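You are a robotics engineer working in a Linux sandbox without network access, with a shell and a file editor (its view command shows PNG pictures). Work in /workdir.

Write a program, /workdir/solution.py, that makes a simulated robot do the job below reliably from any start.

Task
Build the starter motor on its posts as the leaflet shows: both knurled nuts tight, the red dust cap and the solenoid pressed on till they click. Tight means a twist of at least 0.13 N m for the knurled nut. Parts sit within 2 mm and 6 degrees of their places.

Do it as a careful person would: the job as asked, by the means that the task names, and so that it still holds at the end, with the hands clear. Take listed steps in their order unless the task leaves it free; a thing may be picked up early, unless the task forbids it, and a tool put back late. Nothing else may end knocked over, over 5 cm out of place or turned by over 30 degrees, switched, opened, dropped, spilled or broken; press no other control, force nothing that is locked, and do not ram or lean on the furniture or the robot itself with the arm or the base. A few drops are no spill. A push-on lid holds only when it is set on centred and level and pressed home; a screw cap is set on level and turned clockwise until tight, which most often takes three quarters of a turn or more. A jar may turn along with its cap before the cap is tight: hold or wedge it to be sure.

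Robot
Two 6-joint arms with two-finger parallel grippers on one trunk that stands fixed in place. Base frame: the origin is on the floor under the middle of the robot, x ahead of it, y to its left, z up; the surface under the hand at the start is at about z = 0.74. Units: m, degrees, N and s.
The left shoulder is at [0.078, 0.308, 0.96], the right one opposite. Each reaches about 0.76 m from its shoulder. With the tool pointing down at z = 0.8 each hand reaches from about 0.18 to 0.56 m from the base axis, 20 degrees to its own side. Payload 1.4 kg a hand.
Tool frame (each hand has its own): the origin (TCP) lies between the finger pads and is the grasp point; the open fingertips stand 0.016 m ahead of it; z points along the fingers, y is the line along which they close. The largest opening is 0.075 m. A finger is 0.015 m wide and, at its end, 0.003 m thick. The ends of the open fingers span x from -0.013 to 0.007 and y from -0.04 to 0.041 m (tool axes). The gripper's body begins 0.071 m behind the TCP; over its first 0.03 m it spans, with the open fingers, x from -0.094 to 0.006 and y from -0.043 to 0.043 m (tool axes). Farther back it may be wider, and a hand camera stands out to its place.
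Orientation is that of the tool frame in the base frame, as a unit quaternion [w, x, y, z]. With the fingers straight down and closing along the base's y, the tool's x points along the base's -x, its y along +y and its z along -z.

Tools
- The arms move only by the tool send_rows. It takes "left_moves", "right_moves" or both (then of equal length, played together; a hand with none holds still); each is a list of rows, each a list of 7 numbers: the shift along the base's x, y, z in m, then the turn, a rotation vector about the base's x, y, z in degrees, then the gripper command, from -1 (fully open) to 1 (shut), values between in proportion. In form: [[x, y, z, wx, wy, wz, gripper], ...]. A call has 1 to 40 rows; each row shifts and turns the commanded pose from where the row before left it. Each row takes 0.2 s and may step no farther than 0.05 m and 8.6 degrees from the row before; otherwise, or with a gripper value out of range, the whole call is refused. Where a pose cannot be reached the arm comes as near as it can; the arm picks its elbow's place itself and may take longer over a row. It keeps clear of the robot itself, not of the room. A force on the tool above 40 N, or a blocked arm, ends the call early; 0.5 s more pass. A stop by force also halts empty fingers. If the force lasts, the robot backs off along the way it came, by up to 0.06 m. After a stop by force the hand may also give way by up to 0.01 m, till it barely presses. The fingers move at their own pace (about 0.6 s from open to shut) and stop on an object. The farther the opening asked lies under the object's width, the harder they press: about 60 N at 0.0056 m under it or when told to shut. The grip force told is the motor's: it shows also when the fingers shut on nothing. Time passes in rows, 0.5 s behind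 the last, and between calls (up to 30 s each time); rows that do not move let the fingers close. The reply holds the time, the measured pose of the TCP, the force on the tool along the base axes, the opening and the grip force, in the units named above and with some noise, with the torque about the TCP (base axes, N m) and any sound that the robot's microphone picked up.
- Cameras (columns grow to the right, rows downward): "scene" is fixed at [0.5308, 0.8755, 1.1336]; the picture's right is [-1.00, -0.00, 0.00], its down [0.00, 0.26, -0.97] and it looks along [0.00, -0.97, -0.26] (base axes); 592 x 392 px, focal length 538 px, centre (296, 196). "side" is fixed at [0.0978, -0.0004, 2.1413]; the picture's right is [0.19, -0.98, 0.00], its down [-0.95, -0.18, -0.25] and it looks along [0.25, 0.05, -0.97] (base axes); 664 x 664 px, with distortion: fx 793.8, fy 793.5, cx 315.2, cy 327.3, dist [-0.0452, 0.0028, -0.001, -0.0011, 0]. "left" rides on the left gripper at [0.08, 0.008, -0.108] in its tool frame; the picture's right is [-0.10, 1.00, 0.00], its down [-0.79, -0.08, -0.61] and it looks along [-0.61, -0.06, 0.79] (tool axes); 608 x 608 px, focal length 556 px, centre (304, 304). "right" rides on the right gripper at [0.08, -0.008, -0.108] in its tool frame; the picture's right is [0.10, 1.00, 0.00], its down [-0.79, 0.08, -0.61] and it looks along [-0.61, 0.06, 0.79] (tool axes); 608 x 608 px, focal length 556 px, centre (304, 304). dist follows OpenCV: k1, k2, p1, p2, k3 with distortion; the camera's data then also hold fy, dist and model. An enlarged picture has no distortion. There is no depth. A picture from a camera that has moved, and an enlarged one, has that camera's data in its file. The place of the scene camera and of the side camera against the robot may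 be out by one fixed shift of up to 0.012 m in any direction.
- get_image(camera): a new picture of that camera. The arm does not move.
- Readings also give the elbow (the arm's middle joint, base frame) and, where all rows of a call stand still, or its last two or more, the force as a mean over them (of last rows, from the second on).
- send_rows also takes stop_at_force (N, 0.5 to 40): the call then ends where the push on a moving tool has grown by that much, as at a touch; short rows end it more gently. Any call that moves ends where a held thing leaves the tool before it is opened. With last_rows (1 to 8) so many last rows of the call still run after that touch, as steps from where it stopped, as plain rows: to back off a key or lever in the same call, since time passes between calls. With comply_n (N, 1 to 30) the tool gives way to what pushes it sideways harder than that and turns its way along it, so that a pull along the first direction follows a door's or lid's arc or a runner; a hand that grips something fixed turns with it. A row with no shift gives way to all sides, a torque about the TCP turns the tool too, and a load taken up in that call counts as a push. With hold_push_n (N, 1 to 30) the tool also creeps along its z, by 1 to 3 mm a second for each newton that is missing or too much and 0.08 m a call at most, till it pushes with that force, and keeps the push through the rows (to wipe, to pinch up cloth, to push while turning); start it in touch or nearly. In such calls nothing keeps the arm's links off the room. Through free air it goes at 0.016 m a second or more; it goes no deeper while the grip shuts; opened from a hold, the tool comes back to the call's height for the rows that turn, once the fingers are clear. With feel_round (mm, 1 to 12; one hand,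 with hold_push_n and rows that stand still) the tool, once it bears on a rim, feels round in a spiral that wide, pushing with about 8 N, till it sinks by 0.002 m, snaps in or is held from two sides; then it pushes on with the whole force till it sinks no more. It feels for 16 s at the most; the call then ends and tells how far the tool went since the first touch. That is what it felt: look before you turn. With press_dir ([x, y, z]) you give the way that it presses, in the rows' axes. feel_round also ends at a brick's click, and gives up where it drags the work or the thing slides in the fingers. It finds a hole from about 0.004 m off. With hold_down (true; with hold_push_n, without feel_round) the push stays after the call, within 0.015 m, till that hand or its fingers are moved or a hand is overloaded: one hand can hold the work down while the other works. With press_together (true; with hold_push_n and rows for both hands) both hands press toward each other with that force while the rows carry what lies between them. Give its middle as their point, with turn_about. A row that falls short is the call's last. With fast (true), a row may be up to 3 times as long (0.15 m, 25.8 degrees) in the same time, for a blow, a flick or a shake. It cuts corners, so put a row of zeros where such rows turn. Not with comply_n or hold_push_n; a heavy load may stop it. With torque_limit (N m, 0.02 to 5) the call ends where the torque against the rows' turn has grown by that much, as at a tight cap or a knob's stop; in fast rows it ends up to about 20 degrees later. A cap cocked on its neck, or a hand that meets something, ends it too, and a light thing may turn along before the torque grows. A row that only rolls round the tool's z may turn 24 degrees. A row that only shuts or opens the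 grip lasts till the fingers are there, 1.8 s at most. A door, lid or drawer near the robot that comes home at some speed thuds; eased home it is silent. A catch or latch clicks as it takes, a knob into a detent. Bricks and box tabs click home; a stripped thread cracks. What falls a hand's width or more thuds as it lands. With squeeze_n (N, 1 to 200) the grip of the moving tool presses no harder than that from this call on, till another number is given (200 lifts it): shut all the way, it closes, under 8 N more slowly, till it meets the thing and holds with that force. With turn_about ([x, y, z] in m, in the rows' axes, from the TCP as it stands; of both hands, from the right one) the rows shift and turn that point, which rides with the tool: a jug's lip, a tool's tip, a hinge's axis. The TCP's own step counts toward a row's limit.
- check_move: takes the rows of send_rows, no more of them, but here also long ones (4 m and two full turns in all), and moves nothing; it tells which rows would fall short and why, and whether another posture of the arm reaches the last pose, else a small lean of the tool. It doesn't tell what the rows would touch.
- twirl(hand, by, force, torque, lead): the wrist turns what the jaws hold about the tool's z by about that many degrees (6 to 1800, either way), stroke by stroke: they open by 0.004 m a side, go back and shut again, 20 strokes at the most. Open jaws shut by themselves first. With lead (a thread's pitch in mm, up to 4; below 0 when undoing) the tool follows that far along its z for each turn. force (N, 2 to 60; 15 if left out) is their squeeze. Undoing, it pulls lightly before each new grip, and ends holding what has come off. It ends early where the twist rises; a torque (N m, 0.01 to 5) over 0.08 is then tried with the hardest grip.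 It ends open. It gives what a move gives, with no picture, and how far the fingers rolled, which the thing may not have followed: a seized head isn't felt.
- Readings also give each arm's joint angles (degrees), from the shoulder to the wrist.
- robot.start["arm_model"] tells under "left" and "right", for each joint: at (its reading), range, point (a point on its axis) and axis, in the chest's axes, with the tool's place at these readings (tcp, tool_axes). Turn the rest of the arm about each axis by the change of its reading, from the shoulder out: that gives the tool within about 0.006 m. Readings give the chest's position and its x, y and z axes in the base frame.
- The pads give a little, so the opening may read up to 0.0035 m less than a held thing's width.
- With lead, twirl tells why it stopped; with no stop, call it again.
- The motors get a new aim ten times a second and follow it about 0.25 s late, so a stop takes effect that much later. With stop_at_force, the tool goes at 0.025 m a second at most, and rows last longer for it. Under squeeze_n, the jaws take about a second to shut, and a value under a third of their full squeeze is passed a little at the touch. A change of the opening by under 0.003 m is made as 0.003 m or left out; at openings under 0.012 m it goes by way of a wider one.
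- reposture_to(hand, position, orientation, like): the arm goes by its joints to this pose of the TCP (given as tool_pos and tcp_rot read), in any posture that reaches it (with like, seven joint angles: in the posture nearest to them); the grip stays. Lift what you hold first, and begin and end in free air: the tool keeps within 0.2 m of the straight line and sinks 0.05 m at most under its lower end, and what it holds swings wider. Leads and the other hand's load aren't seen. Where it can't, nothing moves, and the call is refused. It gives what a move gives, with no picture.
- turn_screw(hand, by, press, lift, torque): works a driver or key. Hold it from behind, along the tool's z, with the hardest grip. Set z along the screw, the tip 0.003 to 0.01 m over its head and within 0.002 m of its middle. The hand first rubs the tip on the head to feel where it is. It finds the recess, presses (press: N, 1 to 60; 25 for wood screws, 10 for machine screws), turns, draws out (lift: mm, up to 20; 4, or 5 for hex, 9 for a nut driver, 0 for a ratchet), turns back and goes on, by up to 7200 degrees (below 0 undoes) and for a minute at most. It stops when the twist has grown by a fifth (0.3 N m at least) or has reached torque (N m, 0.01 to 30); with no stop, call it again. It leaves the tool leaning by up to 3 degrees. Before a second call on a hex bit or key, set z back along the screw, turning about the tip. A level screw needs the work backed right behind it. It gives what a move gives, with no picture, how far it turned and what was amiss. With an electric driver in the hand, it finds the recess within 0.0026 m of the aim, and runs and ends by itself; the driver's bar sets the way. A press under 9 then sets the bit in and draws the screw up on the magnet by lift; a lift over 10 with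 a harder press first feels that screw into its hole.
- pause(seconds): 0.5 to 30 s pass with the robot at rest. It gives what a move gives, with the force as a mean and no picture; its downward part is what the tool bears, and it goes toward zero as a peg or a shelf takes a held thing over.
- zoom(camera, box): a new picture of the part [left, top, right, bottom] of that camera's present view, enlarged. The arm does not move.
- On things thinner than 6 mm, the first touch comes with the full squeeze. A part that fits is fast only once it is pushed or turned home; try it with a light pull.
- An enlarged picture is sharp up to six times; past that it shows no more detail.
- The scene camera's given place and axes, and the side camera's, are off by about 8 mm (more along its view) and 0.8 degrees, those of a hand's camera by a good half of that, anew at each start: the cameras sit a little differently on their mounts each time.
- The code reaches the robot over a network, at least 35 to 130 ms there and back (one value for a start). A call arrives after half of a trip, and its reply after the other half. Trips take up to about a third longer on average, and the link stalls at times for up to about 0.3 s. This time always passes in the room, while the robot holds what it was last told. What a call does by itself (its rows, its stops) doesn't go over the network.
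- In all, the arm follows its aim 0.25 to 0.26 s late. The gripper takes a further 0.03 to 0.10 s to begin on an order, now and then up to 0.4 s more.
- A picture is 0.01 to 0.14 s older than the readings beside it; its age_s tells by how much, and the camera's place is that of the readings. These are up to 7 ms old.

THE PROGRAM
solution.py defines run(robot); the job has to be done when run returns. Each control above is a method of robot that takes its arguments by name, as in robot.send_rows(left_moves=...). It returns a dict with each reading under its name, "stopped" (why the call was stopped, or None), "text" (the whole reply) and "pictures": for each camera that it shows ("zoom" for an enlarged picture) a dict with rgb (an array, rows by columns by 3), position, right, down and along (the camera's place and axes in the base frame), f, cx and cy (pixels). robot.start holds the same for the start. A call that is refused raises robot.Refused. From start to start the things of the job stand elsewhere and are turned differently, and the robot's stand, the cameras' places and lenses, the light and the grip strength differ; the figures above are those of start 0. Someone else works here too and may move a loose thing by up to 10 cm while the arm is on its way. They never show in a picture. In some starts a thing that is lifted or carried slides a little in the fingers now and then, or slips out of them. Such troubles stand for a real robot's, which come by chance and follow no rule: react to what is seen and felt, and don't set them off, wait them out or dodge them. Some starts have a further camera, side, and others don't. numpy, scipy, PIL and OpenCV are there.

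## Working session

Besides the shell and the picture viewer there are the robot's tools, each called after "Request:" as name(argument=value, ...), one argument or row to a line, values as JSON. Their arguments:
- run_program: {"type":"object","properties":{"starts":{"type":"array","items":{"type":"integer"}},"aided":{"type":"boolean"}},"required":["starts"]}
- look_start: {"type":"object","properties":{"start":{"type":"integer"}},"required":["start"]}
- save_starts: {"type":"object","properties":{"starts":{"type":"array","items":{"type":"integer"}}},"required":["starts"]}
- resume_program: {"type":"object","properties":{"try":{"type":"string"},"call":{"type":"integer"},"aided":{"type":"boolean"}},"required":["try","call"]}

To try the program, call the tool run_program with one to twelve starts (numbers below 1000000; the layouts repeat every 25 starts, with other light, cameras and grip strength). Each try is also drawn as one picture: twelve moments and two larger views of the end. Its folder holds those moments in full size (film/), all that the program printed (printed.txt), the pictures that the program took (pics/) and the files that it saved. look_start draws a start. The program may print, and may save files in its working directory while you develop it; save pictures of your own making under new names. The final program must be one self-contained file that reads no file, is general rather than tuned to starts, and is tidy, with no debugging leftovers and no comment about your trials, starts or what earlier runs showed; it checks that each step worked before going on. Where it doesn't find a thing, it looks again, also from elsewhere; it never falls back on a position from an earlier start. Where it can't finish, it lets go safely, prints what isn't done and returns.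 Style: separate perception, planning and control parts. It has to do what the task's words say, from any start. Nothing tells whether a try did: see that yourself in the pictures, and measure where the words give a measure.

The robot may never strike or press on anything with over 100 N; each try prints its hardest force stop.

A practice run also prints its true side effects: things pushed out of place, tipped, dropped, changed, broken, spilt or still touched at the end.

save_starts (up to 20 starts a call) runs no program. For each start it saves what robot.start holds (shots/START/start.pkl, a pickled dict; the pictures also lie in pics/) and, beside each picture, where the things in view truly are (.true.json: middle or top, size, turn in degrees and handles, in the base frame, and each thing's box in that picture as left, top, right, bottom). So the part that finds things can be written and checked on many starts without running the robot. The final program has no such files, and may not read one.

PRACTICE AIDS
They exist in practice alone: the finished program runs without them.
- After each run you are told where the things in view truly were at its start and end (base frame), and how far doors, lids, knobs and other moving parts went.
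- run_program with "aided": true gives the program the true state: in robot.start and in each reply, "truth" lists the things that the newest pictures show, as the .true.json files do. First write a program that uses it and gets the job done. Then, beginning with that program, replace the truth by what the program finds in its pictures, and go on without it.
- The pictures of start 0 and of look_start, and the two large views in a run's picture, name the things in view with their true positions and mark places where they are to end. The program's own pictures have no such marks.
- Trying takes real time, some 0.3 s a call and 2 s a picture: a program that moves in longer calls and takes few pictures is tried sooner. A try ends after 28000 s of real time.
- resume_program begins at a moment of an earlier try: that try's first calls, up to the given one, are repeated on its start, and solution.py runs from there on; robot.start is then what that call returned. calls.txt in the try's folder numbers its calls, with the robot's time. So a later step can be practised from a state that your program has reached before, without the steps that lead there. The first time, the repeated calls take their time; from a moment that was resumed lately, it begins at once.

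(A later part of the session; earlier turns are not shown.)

```bash
cd /workdir && cat src/a_geometry.py src/c_solids.py src/d_parts.py
```

```text
import copy
import functools
import itertools
import math

import cv2
import numpy as np
from scipy.spatial.transform import Rotation

from devnote import note

MM = 1e-3
EX, EY, EZ = np.eye(3)


def unit(v):
    v = np.asarray(v, float)
    return v / max(np.linalg.norm(v), 1e-12)


def cross(a, b):
    return np.array([a[1] * b[2] - a[2] * b[1], a[2] * b[0] - a[0] * b[2], a[0] * b[1] - a[1] * b[0]])


def rot(vector):
    """Rotation matrix of a rotation vector in radians."""
    return cv2.Rodrigues(np.asarray(vector, float))[0]


def turn(axis, degrees):
    return rot(unit(axis) * math.radians(degrees))


def rotvec(R):
    return Rotation.from_matrix(R).as_rotvec()


def pose(R=None, p=(0, 0, 0)):
    T = np.eye(4)
    if R is not None:
        T[:3, :3] = R
    T[:3, 3] = p
    return T


def inv(T):
    return pose(T[:3, :3].T, -T[:3, :3].T @ T[:3, 3])


def apply(T, points):
    return np.asarray(points) @ T[:3, :3].T + T[:3, 3]


def shifted(T, by):
    return pose(T[:3, :3], T[:3, 3] + by)


def turned_about(T, R, point):
    return pose(R @ T[:3, :3], point + R @ (T[:3, 3] - point))


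def angle_between(a, b):
    return math.degrees(math.atan2(np.linalg.norm(cross(a, b)), np.dot(a, b)))


def aligning(a, b):
    """The smallest rotation that takes direction a to direction b."""
    axis = cross(a, b)
    if np.linalg.norm(axis) < 1e-9:
        axis = cross(a, EX if abs(unit(a)[0]) < 0.9 else EY)
    return turn(axis, angle_between(a, b))


def frame_from(z, x):
    z = unit(z)
    y = unit(cross(z, x))
    return np.column_stack([cross(y, z), y, z])


def gap(A, B):
    """Distance (m) and angle (degrees) between two poses."""
    return np.linalg.norm(A[:3, 3] - B[:3, 3]), math.degrees(np.linalg.norm(rotvec(A[:3, :3] @ B[:3, :3].T)))


def blend(A, B, s):
    R = rot(s * rotvec(B[:3, :3] @ A[:3, :3].T)) @ A[:3, :3]
    return pose(R, A[:3, 3] + s * (B[:3, 3] - A[:3, 3]))


def heading(degrees):
    return np.array([math.cos(math.radians(degrees)), math.sin(math.radians(degrees)), 0.0])


def yaw_of(v):
    return math.degrees(math.atan2(v[1], v[0]))


def wrap(degrees, period=360.0):
    return (degrees + period / 2) % period - period / 2


def upright(T, point):
    """The pose stood straight up about one of its own points."""
    return turned_about(T, aligning(T[:3, 2], EZ), apply(T, point))
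from a_geometry import *
from scipy.spatial import ConvexHull

SKIN = 0.06 * MM
PATCH_POINTS = 24


class Tube:
    """A cylinder along z, in mm. Bevels: outer bottom, outer top, inner bottom, inner top.

    notch is the (heading, half angle) of a sector that shows no edges; rough is how uneven the wall is."""

    def __init__(self, r, z0, z1, paint, bore=0.0, bevels=(), at=(0.0, 0.0), rough=0.0, notch=(0, 0), outline=True):
        self.r, self.z0, self.z1, self.bore = r * MM, z0 * MM, z1 * MM, bore * MM
        self.bevels = [b * MM for b in (tuple(bevels) + (0.0,) * 4)[:4]]
        self.at, self.paint, self.rough, self.outline = np.array(at) * MM, paint, rough * MM, outline
        self.notch = notch

    def placed(self, T):
        """A copy at an upright pose."""
        other = copy.copy(self)
        other.at, other.z0, other.z1 = apply(T, [*self.at, 0])[:2], self.z0 + T[2, 3], self.z1 + T[2, 3]
        other.notch = self.notch[0] + yaw_of(T[:3, 0]), self.notch[1]
        return other

    def profile(self):
        low, high, low_in, high_in = self.bevels
        r, bore, z0, z1 = self.r, self.bore, self.z0, self.z1
        corners = np.array([(bore + low_in, z0), (r - low, z0), (r, z0 + low), (r, z1 - high), (r - high, z1),
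                            (bore + high_in, z1), (bore, z1 - high_in), (bore, z0 + low_in)])
        return corners[np.linalg.norm(corners - np.roll(corners, 1, 0), axis=1) > 1e-9]

    def edges(self):
        corners = self.profile()
        for before, (r, z), after in zip(np.roll(corners, 1, 0), corners, np.roll(corners, -1, 0)):
            if r > 0:
                count = int(np.clip(4 * math.sqrt(r / MM), 7, 22)) * 4
                a = (np.arange(count) + 0.5) * 2 * np.pi / count
                a = a[np.abs(wrap(np.degrees(a) - self.notch[0])) >= self.notch[1]]
                out = np.stack([np.cos(a), np.sin(a), 0 * a], 1)
                faces = [out * d[1] - EZ * d[0] for d in (unit((r, z) - before), unit(after - (r, z)))]
                rough = self.rough if r > (self.r + self.bore) / 2 else 0.0
                yield out * r + [*self.at, z], np.cross(EZ, out), *faces, rough

    def cores(self):
        low, high, low_in, high_in = self.bevels
        hole = self.bore + SKIN if self.bore else 0.0
        ends, inner = max(low, high), max(low_in, high_in)
        yield (*self.at, self.r - SKIN, hole, self.z0 + max(low, low_in) + SKIN, self.z1 - max(high, high_in) - SKIN)
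        if ends or inner:
            yield (*self.at, self.r - ends - SKIN, hole + inner, self.z0 + SKIN, self.z1 - SKIN)

    def surface(self):
        corners = self.profile()
        for a, b in zip(corners, np.roll(corners, -1, 0)):
            for r, z in np.linspace(a, b, int(np.linalg.norm(b - a) / (4 * MM)) + 1, endpoint=False):
                if r > 0 and np.linalg.norm(b - a) > 1.5 * MM:
                    t = np.linspace(0, 2 * np.pi, int(r / (0.65 * MM)) + 4, endpoint=False)
                    yield np.stack([r * np.cos(t), r * np.sin(t), z + 0 * t], 1) + [*self.at, 0]


class Block:
    """A convex solid between two matching outlines, in mm."""

    def __init__(self, bottom, top, paint, outline=True):
        self.bottom, self.top = np.array(bottom, float) * MM, np.array(top, float) * MM
        self.paint, self.outline = paint, outline
        self.planes = np.unique(ConvexHull(np.vstack([self.bottom, self.top])).equations.round(7), axis=0)

    def placed(self, T):
        return Block(apply(T, self.bottom) / MM, apply(T, self.top) / MM, self.paint, self.outline)

    def lines(self):
        yield from zip(self.bottom, np.roll(self.bottom, -1, 0))
        yield from zip(self.top, np.roll(self.top, -1, 0))
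        yield from zip(self.bottom, self.top)

    def edges(self):
        for a, b in self.lines():
            length = np.linalg.norm(b - a)
            count = int(np.clip(length / (1.6 * MM), 1, 10 + length / (8 * MM)))
            points = a + np.outer((np.arange(count) + 0.5) / count, b - a)
            faces = self.planes[np.argsort(-(self.planes[:, :3] @ (a + b) / 2 + self.planes[:, 3]))[:2], :3]
            yield points, *(np.tile(v, (count, 1)) for v in (unit(b - a), *faces)), 0.0

    def surface(self):
        for a, b in self.lines():
            yield np.linspace(a, b, int(np.linalg.norm(b - a) / (5 * MM)) + 2)
        if len(self.top) == 4:
            a, b, c, d = self.top
            rows, columns = (int(np.linalg.norm(v) / (8 * MM)) + 2 for v in (d - a, b - a))
            yield np.linspace(np.linspace(a, d, rows), np.linspace(b, c, rows), columns)[1:-1, 1:-1].reshape(-1, 3)


def prism(outline, z0, z1, paint, **options):
    return Block([(x, y, z0) for x, y in outline], [(x, y, z1) for x, y in outline], paint, **options)


def box(x0, x1, y0, y1, z0, z1, paint, yaw=0.0, **options):
    corners = np.array([(x0, y0), (x1, y0), (x1, y1), (x0, y1)]) @ turn(EZ, yaw)[:2, :2].T
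    return prism(corners, z0, z1, paint, **options)


class Shape:
    """A rigid body of tubes and blocks, less a slot: its edges as a camera sees them, ray hits, distances."""

    def __init__(self, solids, slot=None):
        self.solids, self.slot = solids, slot and Shape([slot])
        tubes = [s for s in solids if isinstance(s, Tube)]
        blocks = [s for s in solids if isinstance(s, Block)]
        self.walls = [s for s in tubes if s.outline]
        self.cores = np.array([c for s in tubes for c in s.cores()]).reshape(-1, 6)
        most = max([len(s.planes) for s in blocks], default=1)
        self.planes = np.array([np.resize(s.planes, (most, 4)) for s in blocks]).reshape(-1, most, 4)
        self.paints = [s.paint for s in tubes for _ in s.cores()] + [s.paint for s in blocks]
        self.skin = np.vstack([p for s in solids for p in s.surface()])
        self.middle = (self.skin.min(0) + self.skin.max(0)) / 2
        self.radius = np.linalg.norm(self.skin - self.middle, axis=1).max() + MM
        self.girth = np.hypot(self.skin[:, 0], self.skin[:, 1]).max()
        self.ends = self.skin[:, 2].min(), self.skin[:, 2].max()
        self._edges = self._patches = None

    def patches(self):
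        """The outer surface in patches of equal count, the middlemost point of each first, and their radii."""
        if self._patches is None:
            groups = [self.skin[np.abs(self.distance(self.skin)) < 0.5 * MM]]
            while len(groups[0]) > PATCH_POINTS:
                groups = [half for g in groups for half in np.array_split(g[np.argsort(g[:, np.ptp(g, axis=0).argmax()])], 2)]
            points = np.array([np.resize(g[np.argsort(np.linalg.norm(g - g.mean(0), axis=1))], (PATCH_POINTS, 3)) for g in groups])
            self._patches = points, np.linalg.norm(points - points[:, :1], axis=2).max(1)
        return self._patches

    def hull_distance(self, points):
        """Distance from the cylinder about z that just holds the shape."""
        z = points[..., 2]
        across, along = np.hypot(points[..., 0], points[..., 1]) - self.girth, np.maximum(self.ends[0] - z, z - self.ends[1])
        return np.hypot(np.maximum(across, 0), np.maximum(along, 0)) + np.minimum(np.maximum(across, along), 0)

    def edges(self):
        """Rows of point, tangent, the normals of the two faces, and roughness."""
        if self._edges is None:
            rows = np.vstack([np.c_[p, t, m, n, np.full(len(p), rough)]
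                              for s in self.solids if s.outline for p, t, m, n, rough in s.edges()])
            free = [self.distance(rows[:, :3] + 0.25 * MM * rows[:, a:a + 3]
                                  - 0.1 * MM * rows[:, b:b + 3]) > SKIN for a, b in ((6, 9), (9, 6))]
            beyond = [self.distance(rows[:, :3] + 0.4 * MM * rows[:, a:a + 3]
                                    - 0.2 * MM * rows[:, b:b + 3]) < 0 for a, b in ((6, 9), (9, 6))]
            flush = [self.distance(rows[:, :3] + 0.4 * MM * rows[:, a:a + 3]
                                   + 0.2 * MM * rows[:, b:b + 3]) > 0.1 * MM for a, b in ((6, 9), (9, 6))]
            seam = (beyond[0] & flush[0]) | (beyond[1] & flush[1])
            self._edges = rows[(free[0] | free[1]) & ~seam & (self.distance(rows[:, :3]) < 0.5 * MM)]
        return self._edges

    def limbs(self, eye):
        for s in self.walls:
            offset = eye[:2] - s.at
            far = math.hypot(*offset)
            if far > s.r * 1.05:
                z0, z1 = s.z0 + s.bevels[0], s.z1 - s.bevels[1]
                count = int(np.clip((z1 - z0) / (1.5 * MM), 1, 10 + (z1 - z0) / (6 * MM)))
                rows = np.zeros((2, count, 5))
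                for k, side in enumerate((-1, 1)):
                    a = math.atan2(offset[1], offset[0]) + side * math.acos(s.r / far)
                    rows[k, :, :2] = s.at + s.r * np.array([math.cos(a), math.sin(a)])
                rows[:, :, 2] = z0 + (np.arange(count) + 0.5) / count * (z1 - z0)
                rows[:, :, 3] = s.rough / 2
                yield rows.reshape(-1, 5)

    def outline(self, eye, most=600):
        """Edge points that are in view from eye: points, tangents, roughness, and whether each is a contour."""
        rows = self.edges()
        ray = eye - rows[:, :3]
        facing = [(ray * rows[:, k:k + 3]).sum(1) > 0 for k in (6, 9)]
        keep = facing[0] | facing[1]
        limbs = np.vstack([np.zeros((0, 5)), *self.limbs(eye)])
        points = np.vstack([rows[keep, :3], limbs[:, :3]])
        tangents = np.vstack([rows[keep, 3:6], np.tile(EZ, (len(limbs), 1))])
        rough = np.r_[rows[keep, 12], limbs[:, 3]]
        contour = np.r_[(facing[0] ^ facing[1])[keep], np.ones(len(limbs), bool)]
        pick = np.arange(len(points))
        if len(pick) > 2 * most:
            pick = np.linspace(0, len(pick) - 1, 2 * most).astype(int)
        pick = pick[np.isinf(self.cast(eye, points[pick])[0])]
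        return points[pick], tangents[pick], rough[pick], contour[pick]

    def cast(self, eye, points):
        """Where (0 to 1, or inf) the rays from eye to the points first enter the shape, and which solid they hit."""
        ray = points - eye
        ray = np.where(np.abs(ray) < 1e-9, 1e-9, ray)
        entries = []
        if len(self.cores):
            cx, cy, r, bore, z0, z1 = self.cores.T
            ox, oy = eye[0] - cx, eye[1] - cy
            a = (ray[:, 0] ** 2 + ray[:, 1] ** 2)[:, None]
            mid = -(ray[:, :1] * ox + ray[:, 1:2] * oy) / a
            miss = ox * ox + oy * oy - a * mid * mid
            outer, inner = (np.sqrt(np.maximum(v * v - miss, 0) / a) for v in (r, bore))
            ta, tb = (z0 - eye[2]) / ray[:, 2:], (z1 - eye[2]) / ray[:, 2:]
            enter = np.maximum(np.maximum(np.minimum(ta, tb), mid - outer), 0)
            leave = np.minimum(np.minimum(np.maximum(ta, tb), mid + outer), 1)
            enter = np.where(np.abs(enter - mid) < inner, mid + inner, enter)
            entries.append(np.where(enter < leave, enter, np.inf))
        if len(self.planes):
            rate = np.einsum("nk,bpk->nbp", ray, self.planes[..., :3]) + 1e-15
            t = -(self.planes[..., :3] @ eye + self.planes[..., 3] + SKIN) / rate
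            enter = np.maximum(np.where(rate < 0, t, 0).max(2), 0)
            leave = np.minimum(np.where(rate > 0, t, 1).min(2), 1)
            entries.append(np.where(enter < leave, enter, np.inf))
        entries = np.hstack(entries)
        if self.slot:
            rows, solids = np.nonzero(np.isfinite(entries))
            cut_away = self.slot.distance(eye + ray[rows] * entries[rows, solids, None]) < 0
            entries[rows[cut_away], solids[cut_away]] = np.inf
        return entries.min(1), entries.argmin(1)

    def distance(self, points):
        """Signed distance of the points from the surface, never too large."""
        nearest = np.full(len(points), np.inf)
        if len(self.cores):
            cx, cy, r, bore, z0, z1 = self.cores.T
            rho = np.hypot(points[:, :1] - cx, points[:, 1:2] - cy)
            across = np.maximum(rho - r, np.where(bore > 0, bore - rho, -1))
            along = np.maximum(z0 - points[:, 2:], points[:, 2:] - z1)
            outside = np.hypot(np.maximum(across, 0), np.maximum(along, 0))
            nearest = (outside + np.minimum(np.maximum(across, along), 0)).min(1) - SKIN
        if len(self.planes):
            heights = points @ self.planes[..., :3].reshape(-1, 3).T + self.planes[..., 3].ravel()
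            nearest = np.minimum(nearest, heights.reshape(len(points), *self.planes.shape[:2]).max(2).min(1))
        return np.maximum(nearest, -self.slot.distance(points)) if self.slot else nearest


def hidden(eye, points, bodies):
    """Which points lie behind any of the bodies, each a (shape, pose)."""
    mask = np.zeros(len(points), bool)
    ray = points - eye
    length = np.linalg.norm(ray, axis=1)
    for shape, T in bodies:
        middle = apply(T, shape.middle) - eye
        along = np.clip(ray @ middle / length ** 2, 0, 1)
        near = ~mask & (np.linalg.norm(ray * along[:, None] - middle, axis=1) < shape.radius)
        if near.any():
            back = inv(T)
            mask[near] = np.isfinite(shape.cast(apply(back, eye), apply(back, points[near]))[0])
    return mask
from c_solids import *
from collections import namedtuple

BOARD_THICKNESS = 12 * MM
BOARD_HALF = np.array([0.15, 0.275])
STUD, SEAT, PIN_CIRCLE = 38.0, -58.0, 13.7
FULL_OPENING = 75 * MM
FINGER_SECTIONS = np.array([(16, 5.4, -5.45, 2.7), (5.5, 5.6, -14.9, 4.35), (-14.5, 7.4, -28.9, 6.55),
                            (-36, 7.4, -51.4, 15.6), (-51.5, 7.4, -77.4, 22), (-71, 7.4, -96, 25)])


def finger_shape(side):
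    """A finger in the tool frame, its pad at y = 0. Each section gives z, front x, back x and thickness."""
    outlines = [[(front, 0, z), (front, side * thick, z), (back, side * thick, z), (back, 0, z)]
                for z, front, back, thick in FINGER_SECTIONS]
    return Shape([Block(a, b, "black") for a, b in zip(outlines, outlines[1:])])


FINGERS = {side: finger_shape(side) for side in (-1, 1)}
GRIPPER_BODY = Shape([box(-95, 7, -46, 46, -91, -67, "black"), box(-93, -73, -16, 16, -112, -91, "black"),
                      Tube(29, -195, -91, "black", at=(-44, 0))])
CAMERA_BODY = Shape([box(-20, 76, -12, 12, -131, -119, "black"),
                     Block(*([(x, y, z) for x, z in ((89, -105), (104, -120), (85, -139), (70, -124))]
                             for y in (-22, 22)), "black")])


def gripper_bodies(tool, width):
    return [(FINGERS[side], tool @ pose(p=EY * side * width / 2)) for side in (-1, 1)] + [(GRIPPER_BODY, tool)]


def housing_shape():
    """The housing on its posts. Its frame is the bench frame: z up from the board along the motor's axis."""
    slot, seat_slot, seat = (-90, 27), (90, 45), (0, SEAT)
    solids = [Tube(32, 53, 63, "steel", 26.25, (0.4, 0.5, 0, 1.2), notch=slot),
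              Tube(32, 43, 53, "steel", 19.75, (0.5, 0.4), notch=slot),
              Tube(26.25, 43, 54, "steel", 18.55, (0, 0, 0, 1.2), notch=slot),
              Tube(22.4, 7.6, 43, "steel", 18.55, (1,)), Tube(18.55, 7.6, 11, "steel", 5.5),
              Tube(23, 54, 63, "steel", 11.35, (0.4, 0.4, 0, 1.2), at=seat, notch=seat_slot),
              Tube(23, 43, 54, "steel", 5.6, (0.5, 0.4), at=seat, notch=seat_slot),
              Tube(9.9, 0, 43, "black", at=(0, -64))]
    for k in (-1, 1):
        post = (k * 53, 0)
        solids += [Tube(2.9, 54, 170, "steel", bevels=(0, 1), at=(k * STUD, 0)), Tube(9.9, 0, 43, "black", at=post),
                   Tube(10.95, 43, 54, "steel", 5.4, (0.4, 0.4), at=post),
                   Tube(5, 43, 56, "steel", bevels=(0, 1), at=post),
                   box(k * 30, k * 46, -9.05, 9.05, 43, 54, "steel"), box(k * 6.6, k * 15.5, -41, -28, 43, 62.7, "steel")]
    return Shape(solids, slot=SLOT)


SLOT = box(-6.55, 6.55, -56, -16, 45, 63.5, "steel")
HOUSING = housing_shape()

# A place to grip: its width and extent along the part's axis (mm), where its middle lies in the tool's x and y
# (mm), and the turns about the part's axis at which it exists (None: all round).
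Hold = namedtuple("Hold", "width z0 z1 at turns", defaults=((0, 0), None))


class Kind:
    """A kind of part. period is the turn after which it looks the same (0: any); flips: the same upside down."""

    def __init__(self, name, solids, holds, grams, period=0, flips=False, squeeze=40, stands=True, lying_tilt=90):
        self.name, self.shape, self.holds = name, Shape(solids), holds
        self.grams, self.period, self.flips, self.squeeze = grams, period, flips, squeeze
        self.stands, self.lying_tilt = stands, lying_tilt
        self.height = self.shape.skin[:, 2].max()


def fork_solids():
    solids = [box(-12, 31.5, -4, 4, 0, 4.3, "white"), box(-0.25, 7.3, -6.1, 6.1, 4.3, 16, "white"),
              prism([(-11.8, 8.2), (-11.8, -8.2), (-15.7, -3.65), (-15.7, 3.65)], 0, 4.3, "white")]
    for k in (-1, 1):
        solids += [prism([(-31.5, k * 15.1), (-19.5, k * 15.1), (-22.7, k * 11.6), (-31.5, k * 11.6)], 0, 4.3, "white"),
                   prism([(-19.5, k * 15.1), (-11.8, k * 8.2), (-15.7, k * 3.65), (-22.7, k * 11.6)], 0, 4.3, "white")]
    return solids


def walls(width, z0, z1, radius):
    return [Hold(width, z0, z1, (0, k * radius)) for k in (-1, 1)]


QUARTERS, THIRDS = (0, 90, 180, 270), (0, 120, 240)
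PINION = Kind("pinion drive", [Tube(13, 0, 14, "dark", 5.3, rough=1.2), Tube(18, 14, 34, "brass", 5.3, (0.4, 0.4)),
                               Tube(11, 34, 42, "dark", 5.25, (0, 0.3, 0, 1.5))],
              [Hold(22, 34, 42), Hold(36, 14, 34)], 180)
FORK = Kind("shift fork", fork_solids(),
            [Hold(7.55, 4.3, 16, (0, -3.5), (90,)), Hold(7.55, 4.3, 16, (0, 3.5), (270,)),
             Hold(12.2, 4.3, 16, (3.5, 0), (0,)), Hold(12.2, 4.3, 16, (-3.5, 0), (180,))], 5, period=360,
            lying_tilt=0)
RING = Kind("ring gear", [Tube(26, 0, 3.2, "blue", 5.3, (1.2, 0, 0, 1.5)), Tube(26, 3.2, 20, "blue", 22.2, (0, 0.4, 0, 1)),
                          Tube(22.2, 3.2, 16, "blue", 21.4, rough=0.5)], [Hold(52, 1.5, 20), *walls(3.8, 5, 20, 24.1)], 55)
CARRIER = Kind("planet carrier", [Tube(5, 0, 56, "steel", bevels=(1,)), Tube(18.7, 56, 59, "steel", bevels=(0.3, 0.3))]
               + [Tube(2.2, 59, 67, "steel", bevels=(0, 0.6), at=heading(a)[:2] * PIN_CIRCLE) for a in THIRDS],
               [Hold(37.4, 56, 59), Hold(10, 1, 56)], 50, period=120, stands=False, lying_tilt=76)
PLANET = Kind("planet gear", [Tube(8.5, 0, 8, "dark", 2.68, rough=0.4)], [Hold(16, 0, 8)], 10, flips=True, squeeze=25)
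COVER = Kind("gear cover plate", [Tube(22, 0, 3, "brass", 5.5, (1,)), Tube(26, 3, 5, "brass", 5.5, (0.3, 0.3)),
                                  Tube(10, 5, 13, "brass", 5.5, (0, 0.3, 0, 1.5))], [Hold(20, 5, 13)], 80,
             lying_tilt=0)
ARMATURE = Kind("armature", [Tube(5.3, 0, 9, "dark", rough=0.5), Tube(5, 9, 24.5, "steel"),
                             Tube(18.7, 24.5, 32, "copper", rough=0.5), Tube(21.2, 32, 64, "dark", rough=0.4),
                             Tube(18.7, 64, 71, "copper", rough=0.5), Tube(12.3, 71, 87, "copper", rough=0.3),
                             Tube(4, 87, 102, "steel", bevels=(0, 1.2))],
                [Hold(24.6, 71, 87), Hold(42.4, 32, 64), Hold(8, 87, 101)], 480, squeeze=60, stands=False)
FRAME = Kind("field frame", [Tube(30, 0, 80, "black", 26.36, (0.4, 0.4, 1.2, 1.2)),
                             Tube(26.36, 14, 66, "black", 22.2, (0, 0, 1.2, 1.2))],
             [Hold(60, 0, 80), *walls(3.64, 66, 80, 28.2)], 460, squeeze=60)
BRUSH_PLATE = Kind("brush plate", [Tube(26, 0, 3, "brown", 13.2, (1,)), Tube(30, 3, 5.3, "brown", 13.2, (0.3, 0.3))]
                   + [box(14.6, 23.6, -5, 5, 5.3, 14, "brass", yaw=a) for a in QUARTERS]
                   + [box(12.8, 14.6, -3.7, 3.7, 7.5, 13, "black", yaw=a) for a in QUARTERS],
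                   [Hold(47.2, 5.3, 14, turns=QUARTERS), Hold(60, 3, 5.3)], 30, period=90, lying_tilt=0)
BRACKET = Kind("end bracket", [Tube(30, 0, 10, "steel", 26.5, (0.4, 0.3)), Tube(30, 10, 14, "steel", 4.26, (0.3, 0.4)),
                               Tube(10, 14, 24, "steel", 4.26, (0, 0.4))]
               + [Tube(8, 7, 14, "steel", 3.4, (0.3, 0.3), at=(k * STUD, 0), notch=(90 + 90 * k, 40)) for k in (-1, 1)]
               + [box(k * 28, k * 33, -6.5, 6.5, 7, 14, "steel") for k in (-1, 1)],
               [Hold(20, 14, 24), Hold(60, 0, 14)], 90, period=180, lying_tilt=0)
CAP = Kind("dust cap", [Tube(13, 0, 9.5, "red", 10, (0.3, 0.2)), Tube(13, 9.5, 12, "red", 0, (0.2, 1))],
           [Hold(26, 0, 11)], 5, squeeze=20)
NUT = Kind("knurled nut", [Tube(6.8, 0, 1.2, "brass", 3.3, (0, 0, 1.1)), Tube(8.85, 1.2, 12, "brass", 3.2, rough=0.25)],
           [Hold(18, 1, 12)], 15, squeeze=25)
PLUNGER = Kind("solenoid plunger", [Tube(11, 0, 34, "steel", bevels=(0.5, 1.3)), Tube(4, 34, 45, "steel", bevels=(0, 1.2))],
               [Hold(22, 0, 33), Hold(8, 34, 44)], 60)
SPRING = Kind("return spring", [Tube(6.2, 0, 20.6, "dark", 5, rough=0.3)], [Hold(12.6, 0, 20.6)], 5, flips=True, squeeze=15)
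SOLENOID = Kind("solenoid", [Tube(21, 0, 48, "brass", 11.3, (0.4, 0.4, 2)), Tube(20, 48, 62, "black", 0, (0, 1.8))]
                + [prism([heading(a)[:2] * 6.8 + (k * 10, 0) for a in range(0, 360, 60)], 62, 65.5, "copper") for k in (-1, 1)]
                + [Tube(3.3, 65.5, 73, "copper", at=(k * 10, 0)) for k in (-1, 1)], [Hold(42, 0, 48)], 300, period=180, squeeze=60)
HOLDERS = [Kind("holder", [Tube(13.7, 0, height, "white", 5.5, (0, 0.5, 0, 0.8))], [], 0, lying_tilt=0)
           for height in (41.5, 21.5)]
KINDS = (PINION, FORK, RING, CARRIER, PLANET, COVER, ARMATURE, FRAME, BRUSH_PLATE, BRACKET, CAP, NUT, PLUNGER, SPRING,
         SOLENOID)

# A tight spot on a part's way down: the height of its foot there, the height on the part that meets the spot, the
# play (all mm), and whether the spot belongs to the step's base rather than to the housing.
Gate = namedtuple("Gate", "height lead play on_base", defaults=(False,))
# A step of the leaflet. seat: x, y, z (mm) and turn of the part in the bench frame. slide: how far above its seat
# the part is guided well enough to be let go. base: an earlier part, with play of its own, that this one goes onto.
# tilts: how the tool may lean against the part's axis.
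ANY_TILT = -180, 180
Step = namedtuple("Step", "kind seat gates slide base tilts", defaults=(None, ANY_TILT))
STEPS = [Step(PINION, (0, 0, 11, 0), [Gate(40, 14, 1.7)], 22),
         Step(FORK, (0, -27.3, 46, -90), [Gate(58.7, 4, 0.9)], 8),
         Step(RING, (0, 0, 54, 0), [Gate(63, 0, 2.0)], 4),
         Step(CARRIER, (0, 0, 3, 0), [Gate(57.2, 0, 2.2)], 36),
         *[Step(PLANET, (*heading(a)[:2] * PIN_CIRCLE, 62, 0), [Gate(74, 0, 1.5, True), Gate(70, 0, 0.9, True)], 10, CARRIER,
                (-45, -10)) for a in THIRDS],
         Step(COVER, (0, 0, 71, 0), [Gate(74, 0, 1.8)], 0),
         Step(ARMATURE, (0, 0, 62, 0), [Gate(84, 0, 1.6)], 0),
         Step(FRAME, (0, 0, 63, 0), [Gate(170, 0, 4), Gate(112, 14, 2.2, True), Gate(76, 0, 1.5)], 4, ARMATURE),
         Step(BRUSH_PLATE, (0, 0, 140, 45), [Gate(170, 0, 4), Gate(149, 0, 1.0, True)], 0, ARMATURE),
         Step(BRACKET, (0, 0, 145, 0), [Gate(163, 7, 1.3)], 4),
         Step(CAP, (0, 0, 160, 0), [Gate(169, 0, 1.0)], 0),
         *[Step(NUT, (k * STUD, 0, 159, 0), [Gate(170, 0, 1.2)], 0) for k in (1, -1)],
         Step(PLUNGER, (0, SEAT, 54, 0), [Gate(63, 0, 1.7)], 3),
         Step(SPRING, (0, SEAT, 88.7, 0), [Gate(99.7, 0, 1.9, True)], 4, PLUNGER),
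         Step(SOLENOID, (0, SEAT, 63, 0), [Gate(110, 0, 4, True), Gate(88, 0, 2.5, True)], 0, PLUNGER)]


def seat_pose(step):
    return pose(turn(EZ, step.seat[3]), np.array(step.seat[:3]) * MM)
```

```bash
cd /workdir && cat src/e_fitting.py src/f_calibration.py
```

```text
from d_parts import *

EDGE_BIAS = 0.08 * MM


class View:
    """A picture with its camera's pose (x right, y down, z ahead)."""

    def __init__(self, rgb, f, centre, camera):
        self.rgb, self.f, self.centre, self.camera = rgb, f, np.array(centre, float), camera
        self.size = np.array(rgb.shape[1::-1])
        self.doubt, self.doubt_point, self.hands = np.zeros((6, 6)), np.zeros(3), []
        self._levels = {}

    @property
    def eye(self):
        return self.camera[:3, 3]

    def project(self, points):
        local = (np.asarray(points) - self.eye) @ self.camera[:3, :3]
        return local[..., :2] / np.maximum(local[..., 2:], 1e-3) * self.f + self.centre

    def rays(self, pixels):
        flat = (np.asarray(pixels, float) - self.centre) / self.f
        return np.concatenate([flat, np.ones_like(flat[..., :1])], -1) @ self.camera[:3, :3].T

    def on_level(self, pixels, z):
        rays = self.rays(pixels)
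        return self.eye + rays * ((z - self.eye[2]) / np.minimum(rays[..., 2:], -1e-3))

    def pixel_size(self, point):
        return max((point - self.eye) @ self.camera[:3, 2], 0.02) / self.f

    def shows(self, pixels, border=3):
        return ((pixels > border) & (pixels < self.size - border)).all(-1)

    def gradients(self, level):
        """Colour gradients of the picture shrunk by 2**level, in units of its noise floor."""
        if level not in self._levels:
            image = np.log(self.rgb.astype(np.float32) + 30)
            if level:
                image = cv2.resize(image, None, fx=0.5 ** level, fy=0.5 ** level, interpolation=cv2.INTER_AREA)
            image = cv2.GaussianBlur(image, (0, 0), 0.7 if level else 0.9)
            gx, gy = cv2.Scharr(image, -1, 1, 0) / 32, cv2.Scharr(image, -1, 0, 1) / 32
            floor = max(3.0 * np.median(np.sqrt((gx[::3, ::3] ** 2 + gy[::3, ::3] ** 2).sum(2))), 0.016)
            self._levels[level] = np.dstack([gx, gy]) / min(floor, 0.04)
        return self._levels[level]

    def find_edges(self, pixels, normals, spread):
        """Offsets (pixels) along the normals to the likeliest edges near by, and how distinct those are (0 to 1)."""
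        level = int(np.clip(math.log2(max(np.median(spread), 1) / 1.6), 0, 3))
        scale = 2 ** level
        reach = int(min(3 * np.max(spread) / scale + 2, 24))
        steps = np.arange(-reach, reach + 1, dtype=np.float32)
        spots = ((pixels / scale - 0.5)[:, None] + normals[:, None] * steps[:, None]).astype(np.float32)
        g = cv2.remap(self.gradients(level), spots[..., 0], spots[..., 1], cv2.INTER_LINEAR)
        nx, ny = (normals[:, None, k:k + 1].astype(np.float32) for k in (0, 1))
        across = ((g[..., :3] * nx + g[..., 3:] * ny) ** 2).sum(2)
        aligned = across / ((g ** 2).sum(2) + 1e-6)
        g = np.sqrt(across)
        before, here, after = g[:, :-2], g[:, 1:-1], g[:, 2:]
        offsets = (steps[1:-1] + 0.5 * (after - before) / np.maximum(2 * here - before - after, 1e-6)) * scale
        distinct = (across / (across + 1) * aligned ** 3)[:, 1:-1] * ((here >= before) & (here > after))
        merit = distinct * np.sqrt(here) / (1 + (offsets / spread[:, None]) ** 2 / 2) ** 2
        rows, best = np.arange(len(pixels)), merit.argmax(1)
        found = distinct[rows, best]
        return np.where(found > 0, offsets[rows, best], 0.0), found


def seen_edges(shape, T, view, occluders=(), most=600):
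    """The edge points of a shape at pose T that a view shows, in the shape's frame."""
    edges = shape.outline(apply(inv(T), view.eye), most)
    points = apply(T, edges[0])
    keep = view.shows(view.project(points)) & ((points - view.eye) @ view.camera[:3, 2] > 0.03)
    keep[keep] = ~hidden(view.eye, points[keep], [*occluders, *view.hands])
    return [e[keep] for e in edges]


def project_edges(view, T, points, tangents):
    """World points, their pixels, the edges' normals in the picture, and pixels moved along those per metre."""
    world = apply(T, points)
    R = view.camera[:3, :3]
    local, along = (world - view.eye) @ R, tangents @ T[:3, :3].T @ R
    flat = local[:, :2] / local[:, 2:]
    direction = along[:, :2] - flat * along[:, 2:]
    normals = direction[:, ::-1] * [1, -1] / (np.linalg.norm(direction, axis=1, keepdims=True) + 1e-9)
    rates = np.c_[normals, -(normals * flat).sum(1)] * (view.f / local[:, 2:]) @ R.T
    return world, flat * view.f + view.centre, normals, rates


def stiffness(shift, tilt, R=None):
    """Information matrix of a pose from its spreads (mm, degrees; one or three values) along the axes R."""
    spreads = np.r_[np.broadcast_to(shift, 3) * MM, np.radians(np.broadcast_to(tilt, 3))]
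    axes = np.kron(np.eye(2), np.eye(3) if R is None else R)
    return axes @ np.diag(spreads ** -2.0) @ axes.T


def carried(offset):
    """Turns a small motion (shift, turn) about one point into the same motion about the point offset from it."""
    M = np.eye(6)
    M[:3, 3:] = np.cross(offset, np.eye(3))
    return M


def nudged(T, motion, point):
    return shifted(turned_about(T, rot(motion[3:]), point), motion[:3])


def motion_between(A, B, point):
    """The small motion about a point that takes pose A to pose B."""
    M = B @ inv(A)
    return np.r_[apply(M, point) - point, rotvec(M[:3, :3])]


class Fit:
    """A fitted pose, the share of its edges that each view bears out, and its information about a point."""

    def __init__(self, T, scores, counts, information, point, seen_at):
        self.T, self.scores, self.counts = T, np.array(scores), np.array(counts)
        self.information, self.point, self.seen_at = information, point, seen_at
        self.count = self.counts.sum()
        self.score = self.scores @ self.counts / max(self.count, 1)

    def covariance(self, point):
        M = carried(point - self.point)
        return M @ np.linalg.inv(self.information) @ M.T


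def view_doubt(view, shape, point):
    """Covariance of where a view puts a shape that no number of edges makes smaller."""
    ray = point - view.eye
    M = carried(point - view.doubt_point)
    doubt = M @ view.doubt @ M.T + np.diag([EDGE_BIAS ** 2] * 3 + [(EDGE_BIAS / shape.radius) ** 2] * 3)
    doubt[:3, :3] += np.outer(ray, ray) * (1.5 * EDGE_BIAS / shape.radius) ** 2
    return doubt


def match_edges(view, T, edges, spread):
    """For each edge point: the picture's nearest edge, how distinct that is, the search width and a weight."""
    points, tangents, rough, contour = edges
    world, pixels, normals, _ = project_edges(view, T, points, tangents)
    size = view.pixel_size(world.mean(0))
    width = np.hypot(max(spread / size, 1.0), rough / size)
    offsets, distinct = view.find_edges(pixels, normals, width)
    return pixels + normals * offsets[:, None], distinct, width, np.where(contour, 1.0, 0.6)


def fit_pose(shape, start, views, prior, occluders=(), slack=2.0, pivot=None, expected=None, most=600, finest=0.12,
             edges=None):
    """Pulls a shape's edges onto the edges of the views. slack (mm) is how far off the start may be.

    prior is the information matrix about the pose expected (the start if left out), for shifts of the pivot
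    (in the shape's frame) and turns about it. Each view may see the shape a little off, as its doubt allows."""
    pivot = shape.middle if pivot is None else pivot
    expected = start if expected is None else expected
    T, information, offsets = start, prior, np.zeros((len(views), 6))
    scores, counts = np.zeros(len(views)), np.zeros(len(views))
    finest = max(finest * MM, min(view.pixel_size(apply(T, shape.middle)) for view in views))
    stages = max(int(math.log(finest / (slack * MM)) / math.log(0.62) + 0.6), 0)
    spreads = [slack * MM * 0.62 ** k for k in range(stages)] + [finest] * 2
    M = carried(T[:3, :3] @ (pivot - shape.middle))
    doubts = [M @ view_doubt(view, shape, apply(T, shape.middle)) @ M.T for view in views]
    given, edges = edges, [edges] * len(views)
    for stage, spread in enumerate(spreads):
        seen_at = [nudged(T, offset, apply(T, pivot)) for offset in offsets]
        if given is None and (stage % 3 == 0 or stage == len(spreads) - 1):
            edges = [seen_edges(shape, at, view, occluders, most) for view, at in zip(views, seen_at)]
        matches = {k: match_edges(view, seen_at[k], edges[k], spread)
                   for k, view in enumerate(views) if len(edges[k][0]) > 3}
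        for _ in range(2):
            centre = apply(T, pivot)
            information, pull = prior.copy(), -prior @ motion_between(expected, T, apply(expected, pivot))
            terms, scores[:], counts[:] = {}, 0, 0
            for k, (targets, distinct, width, weight) in matches.items():
                world, pixels, normals, rates = project_edges(views[k], nudged(T, offsets[k], centre), *edges[k][:2])
                residual = ((targets - pixels) * normals).sum(1)
                J = np.c_[rates, np.cross(world - centre, rates)]
                w = distinct * weight / (1 + (residual / width) ** 2) ** 1.5 / (2 * width) ** 2
                H = (J.T * w) @ J
                K = np.linalg.inv(np.eye(6) + H @ doubts[k])
                terms[k] = K @ H, K @ (J.T @ (w * residual) + H @ offsets[k])
                information, pull = information + terms[k][0], pull + terms[k][1]
                borne = np.minimum(distinct * 1.5, 1) / (1 + (residual / width / 1.5) ** 4)
                scores[k], counts[k] = borne @ weight / weight.sum(), len(weight)
            step = np.linalg.solve(information, pull)
            T = nudged(T, step, centre)
            for k, (H, b) in terms.items():
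                offsets[k] = doubts[k] @ (b - H @ step)
    centre = apply(T, pivot)
    return Fit(T, scores, counts, information, centre, [nudged(T, offset, centre) for offset in offsets])


def orientation_maps(view, level):
    """For each of eight edge directions, how well each pixel of the shrunk picture shows an edge that way."""
    key = ("orientation", level)
    if key not in view._levels:
        g = view.gradients(level)
        total = (g ** 2).sum(2)
        maps = []
        for a in np.arange(8) * np.pi / 8:
            across = ((g[..., :3] * math.cos(a) + g[..., 3:] * math.sin(a)) ** 2).sum(2)
            maps.append(across / (across + 3) * (across / (total + 1e-6)) ** 4)
        maps = np.array(maps, np.float32)
        clutter = cv2.blur(maps.mean(0), (9, 9))
        view._levels[key] = np.pad(maps - clutter, ((0, 0), (128, 128), (128, 128)))
    return view._levels[key]


def slide_search(shape, T, view, reach, occluders=(), grain=0.7, most=150, edges=None):
    """Slides a shape across the picture by up to reach (mm); gives the best match's merit and shift in pixels."""
    size = view.pixel_size(apply(T, shape.middle))
    level = int(np.clip(round(math.log2(grain * MM / size)), 0, 3))
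    scale = 2 ** level
    points, tangents, _, contour = edges or seen_edges(shape, T, view, occluders, most)
    if len(points) < 8:
        return 0.0, np.zeros(2)
    _, pixels, normals, _ = project_edges(view, T, points, tangents)
    maps = orientation_maps(view, level)
    w = int(np.clip(reach * MM / size / scale, 1, 120))
    bins = np.round(np.arctan2(normals[:, 1], normals[:, 0]) * 8 / np.pi).astype(int) % 8
    spots = np.clip(pixels / scale, 0, view.size / scale - 1).astype(int) + 128
    total = np.zeros((2 * w + 1, 2 * w + 1), np.float32)
    for k, (u, v), outer in zip(bins.tolist(), spots.tolist(), contour.tolist()):
        patch = maps[k, v - w:v + w + 1, u - w:u + w + 1]
        total += patch if outer else 0.6 * patch
    v, u = np.unravel_index(total.argmax(), total.shape)
    return total[v, u] / np.where(contour, 1.0, 0.6).sum(), np.array([u - w, v - w], float) * scale


def pose_merits(shape, poses, view, edges, grain):
    """How well a view's edges bear out each of many poses near the one that the edge points were taken for."""
    points, tangents, _, contour = edges
    level = int(np.clip(round(math.log2(grain * MM / view.pixel_size(apply(poses[0], shape.middle)))), 0, 3))
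    local = inv(view.camera) @ poses
    turned = local[:, :3, :3].transpose(0, 2, 1)
    points, tangents = points @ turned + local[:, None, :3, 3], tangents @ turned
    flat = points[..., :2] / np.maximum(points[..., 2:], 0.01)
    along = tangents[..., :2] - flat * tangents[..., 2:]
    bins = np.round(np.arctan2(-along[..., 0], along[..., 1]) * 8 / np.pi).astype(int) % 8
    spots = np.clip((flat * view.f + view.centre) / 2 ** level, -9, view.size / 2 ** level + 9).astype(int) + 128
    return orientation_maps(view, level)[bins, spots[..., 1], spots[..., 0]] @ np.where(contour, 1.0, 0.6)


def likeliest_poses(shape, poses, views, occluders, grain, count=3):
    """Those of many poses that some views bear out best, no two of them alike. The first pose is the expected one."""
    merits = np.zeros(len(poses))
    for view in views:
        edges = seen_edges(shape, poses[0], view, occluders, 120)
        if len(edges[0]):
            merits += pose_merits(shape, poses, view, edges, grain)
    marks = poses[:, :3, :3] @ (shape.middle[:, None] + np.eye(3) * shape.radius / 2) + poses[:, :3, 3:]
    chosen = []
    for _ in range(count):
        chosen.append(merits.argmax())
        merits[np.linalg.norm(marks - marks[chosen[-1]], axis=1).max(1) < 3 * grain * MM] = -np.inf
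    return poses[chosen]


def poses_near(T, point, shifts, turns):
    """A pose itself, and then that pose turned about a point and shifted in all the ways given."""
    turned = np.array([turned_about(T, R, point) for R in turns])
    poses = np.tile(turned, (len(shifts), 1, 1))
    poses[:, :3, 3] += np.repeat(shifts, len(turned), 0)
    return np.concatenate([T[None], poses])


def slid(T, view, shift, point, level=False):
    """The pose moved so that point goes by shift pixels: at the same depth, or with level at the same height."""
    pixel = view.project(point) + shift
    if level:
        return shifted(T, view.on_level(pixel, point[2]) - point)
    return shifted(T, view.eye + view.rays(pixel) * ((point - view.eye) @ view.camera[:3, 2]) - point)


def swung(T, view, shift, point):
    """The pose turned about the camera so that point goes by shift pixels."""
    return turned_about(T, aligning(point - view.eye, view.rays(view.project(point) + shift)), view.eye)
from e_fitting import *
from b_kinematics import *

Posture = namedtuple("Posture", "hand q lash")
USUAL_PLAY = 0.13
ARM_SCATTER = np.diag([(0.55 * MM) ** 2] * 3 + [math.radians(0.14) ** 2] * 3)


def camera_pose(picture):
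    axes = np.column_stack([picture["right"], picture["down"], picture["along"]])
    return pose(Rotation.from_matrix(axes).as_matrix(), picture["position"])


def view_of(picture, camera=None):
    return View(picture["rgb"], picture["f"], (picture["cx"], picture["cy"]),
                camera_pose(picture) if camera is None else camera)


class Calibration:
    """Where the hands, their cameras and the bench truly are, learnt from pictures by a Kalman filter.

    For each hand the state holds the joints' offsets (degrees), the play of the first joint (degrees) and the error
    of the camera's mount (mm, degrees); then come the bench's position (mm) and turn (degrees)."""

    def __init__(self, start):
        self.given_mounts = {hand: inv(arm_chain(hand, joint_reading(start, hand))[0])
                             @ camera_pose(start["pictures"][hand]) for hand in HANDS}
        self.state = np.r_[np.zeros(26), 400, 0, 740 + BOARD_THICKNESS / MM, 0]
        spreads = 2 * [1.0, 0.7, 1.0, 1.7, 1.7, 1.7, 0.05, 3, 3, 4.5, 0.3, 0.3, 0.3] + [200, 200, 2, 10]
        self.covariance = np.diag(np.square(spreads, dtype=float))

    def of_hand(self, hand, state=None):
        return (self.state if state is None else state)[13 * HANDS.index(hand):][:13]

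    def offsets(self, hand, lash=0.0, state=None):
        mine = self.of_hand(hand, state)
        return mine[:6] - np.eye(6)[0] * lash * (USUAL_PLAY + mine[6])

    def mount(self, hand, state=None):
        mine = self.of_hand(hand, state)
        return self.given_mounts[hand] @ pose(rot(np.radians(mine[10:])), mine[7:10] * MM)

    def tool(self, posture, state=None):
        return arm_chain(posture.hand, posture.q + self.offsets(posture.hand, posture.lash, state))[0]

    def camera(self, posture, state=None):
        return self.tool(posture, state) @ self.mount(posture.hand, state)

    def bench(self, state=None):
        x, y, z, yaw = (self.state if state is None else state)[26:]
        return pose(turn(EZ, yaw), np.array([x, y, z]) * MM)

    def guess_bench(self, T):
        self.state[[26, 27, 29]] = *T[:2, 3] / MM, yaw_of(T[:3, 0])

    def slopes(self, error_of, state, hand):
        error, slopes = error_of(state), np.zeros((6, len(state)))
        for k in [*range(13 * HANDS.index(hand), 13 * HANDS.index(hand) + 13), 26, 27, 28, 29]:
            slopes[:, k] = (error_of(state + 0.01 * np.eye(len(state))[k]) - error) / 0.01
        return error, slopes

    def correct(self, error_of, noise, hand):
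        """Takes in one measurement unless it is far out. Tells whether it did."""
        state = self.state
        for _ in range(2):
            error, slopes = self.slopes(error_of, state, hand)
            error = error + slopes @ (self.state - state)
            weight = np.linalg.inv(slopes @ self.covariance @ slopes.T + noise)
            gain = self.covariance @ slopes.T @ weight
            state = self.state - gain @ error
        if error @ weight @ error > 60:
            return False
        self.state, self.covariance = state, self.covariance - gain @ slopes @ self.covariance
        return True

    def learn_bench(self, posture, view, fit):
        """Learns from where a hand's camera saw the housing."""
        seen = inv(view.camera) @ fit.T
        return self.correct(lambda state: motion_between(self.camera(posture, state) @ seen, self.bench(state), fit.point),
                            fit.covariance(fit.point) + ARM_SCATTER, posture.hand)

    def learn_mount(self, hand, camera, fit):
        """Learns from where a camera, taken to sit at a pose in the tool frame, saw its own fingers."""
        seen = inv(camera) @ fit.T
        return self.correct(lambda state: motion_between(self.mount(hand, state) @ seen, np.eye(4), fit.point),
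                            fit.covariance(fit.point), hand)

    def doubt(self, posture, point):
        """Covariance of where a hand's camera puts a point against the bench."""
        seen = inv(self.camera(posture)) @ self.bench()
        _, slopes = self.slopes(lambda state: motion_between(self.camera(posture, state) @ seen, self.bench(state), point),
                                self.state, posture.hand)
        return slopes @ self.covariance @ slopes.T + ARM_SCATTER


def finger_pair(width):
    """The ends of both fingers as one shape in the tool frame."""
    return Shape([solid.placed(pose(p=EY * side * width / 2)) for side in (-1, 1) for solid in FINGERS[side].solids[:4]])


def fit_fingers(view, width, reach):
    """Finds a hand's own fingers in a view whose camera pose is given in the tool frame."""
    shape = finger_pair(width)
    points, tangents, rough, contour = seen_edges(shape, np.eye(4), view, most=2000)
    keep = contour & (points[:, 2] > -45 * MM)
    edges = [e[keep] for e in (points, tangents, rough, contour)]
    starts = []
    for nearer in np.linspace(-reach, reach, 7) * MM:
        T = pose(p=unit(view.eye) * nearer)
        merit, shift = slide_search(shape, T, view, reach, edges=edges, grain=0.4)
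        starts.append((merit, slid(T, view, shift, T[:3, 3])))
    start = max(starts, key=lambda s: s[0])[1]
    return fit_pose(shape, start, [view], stiffness(12, 0.4), slack=1.5, pivot=view.eye, expected=np.eye(4), edges=edges)
```

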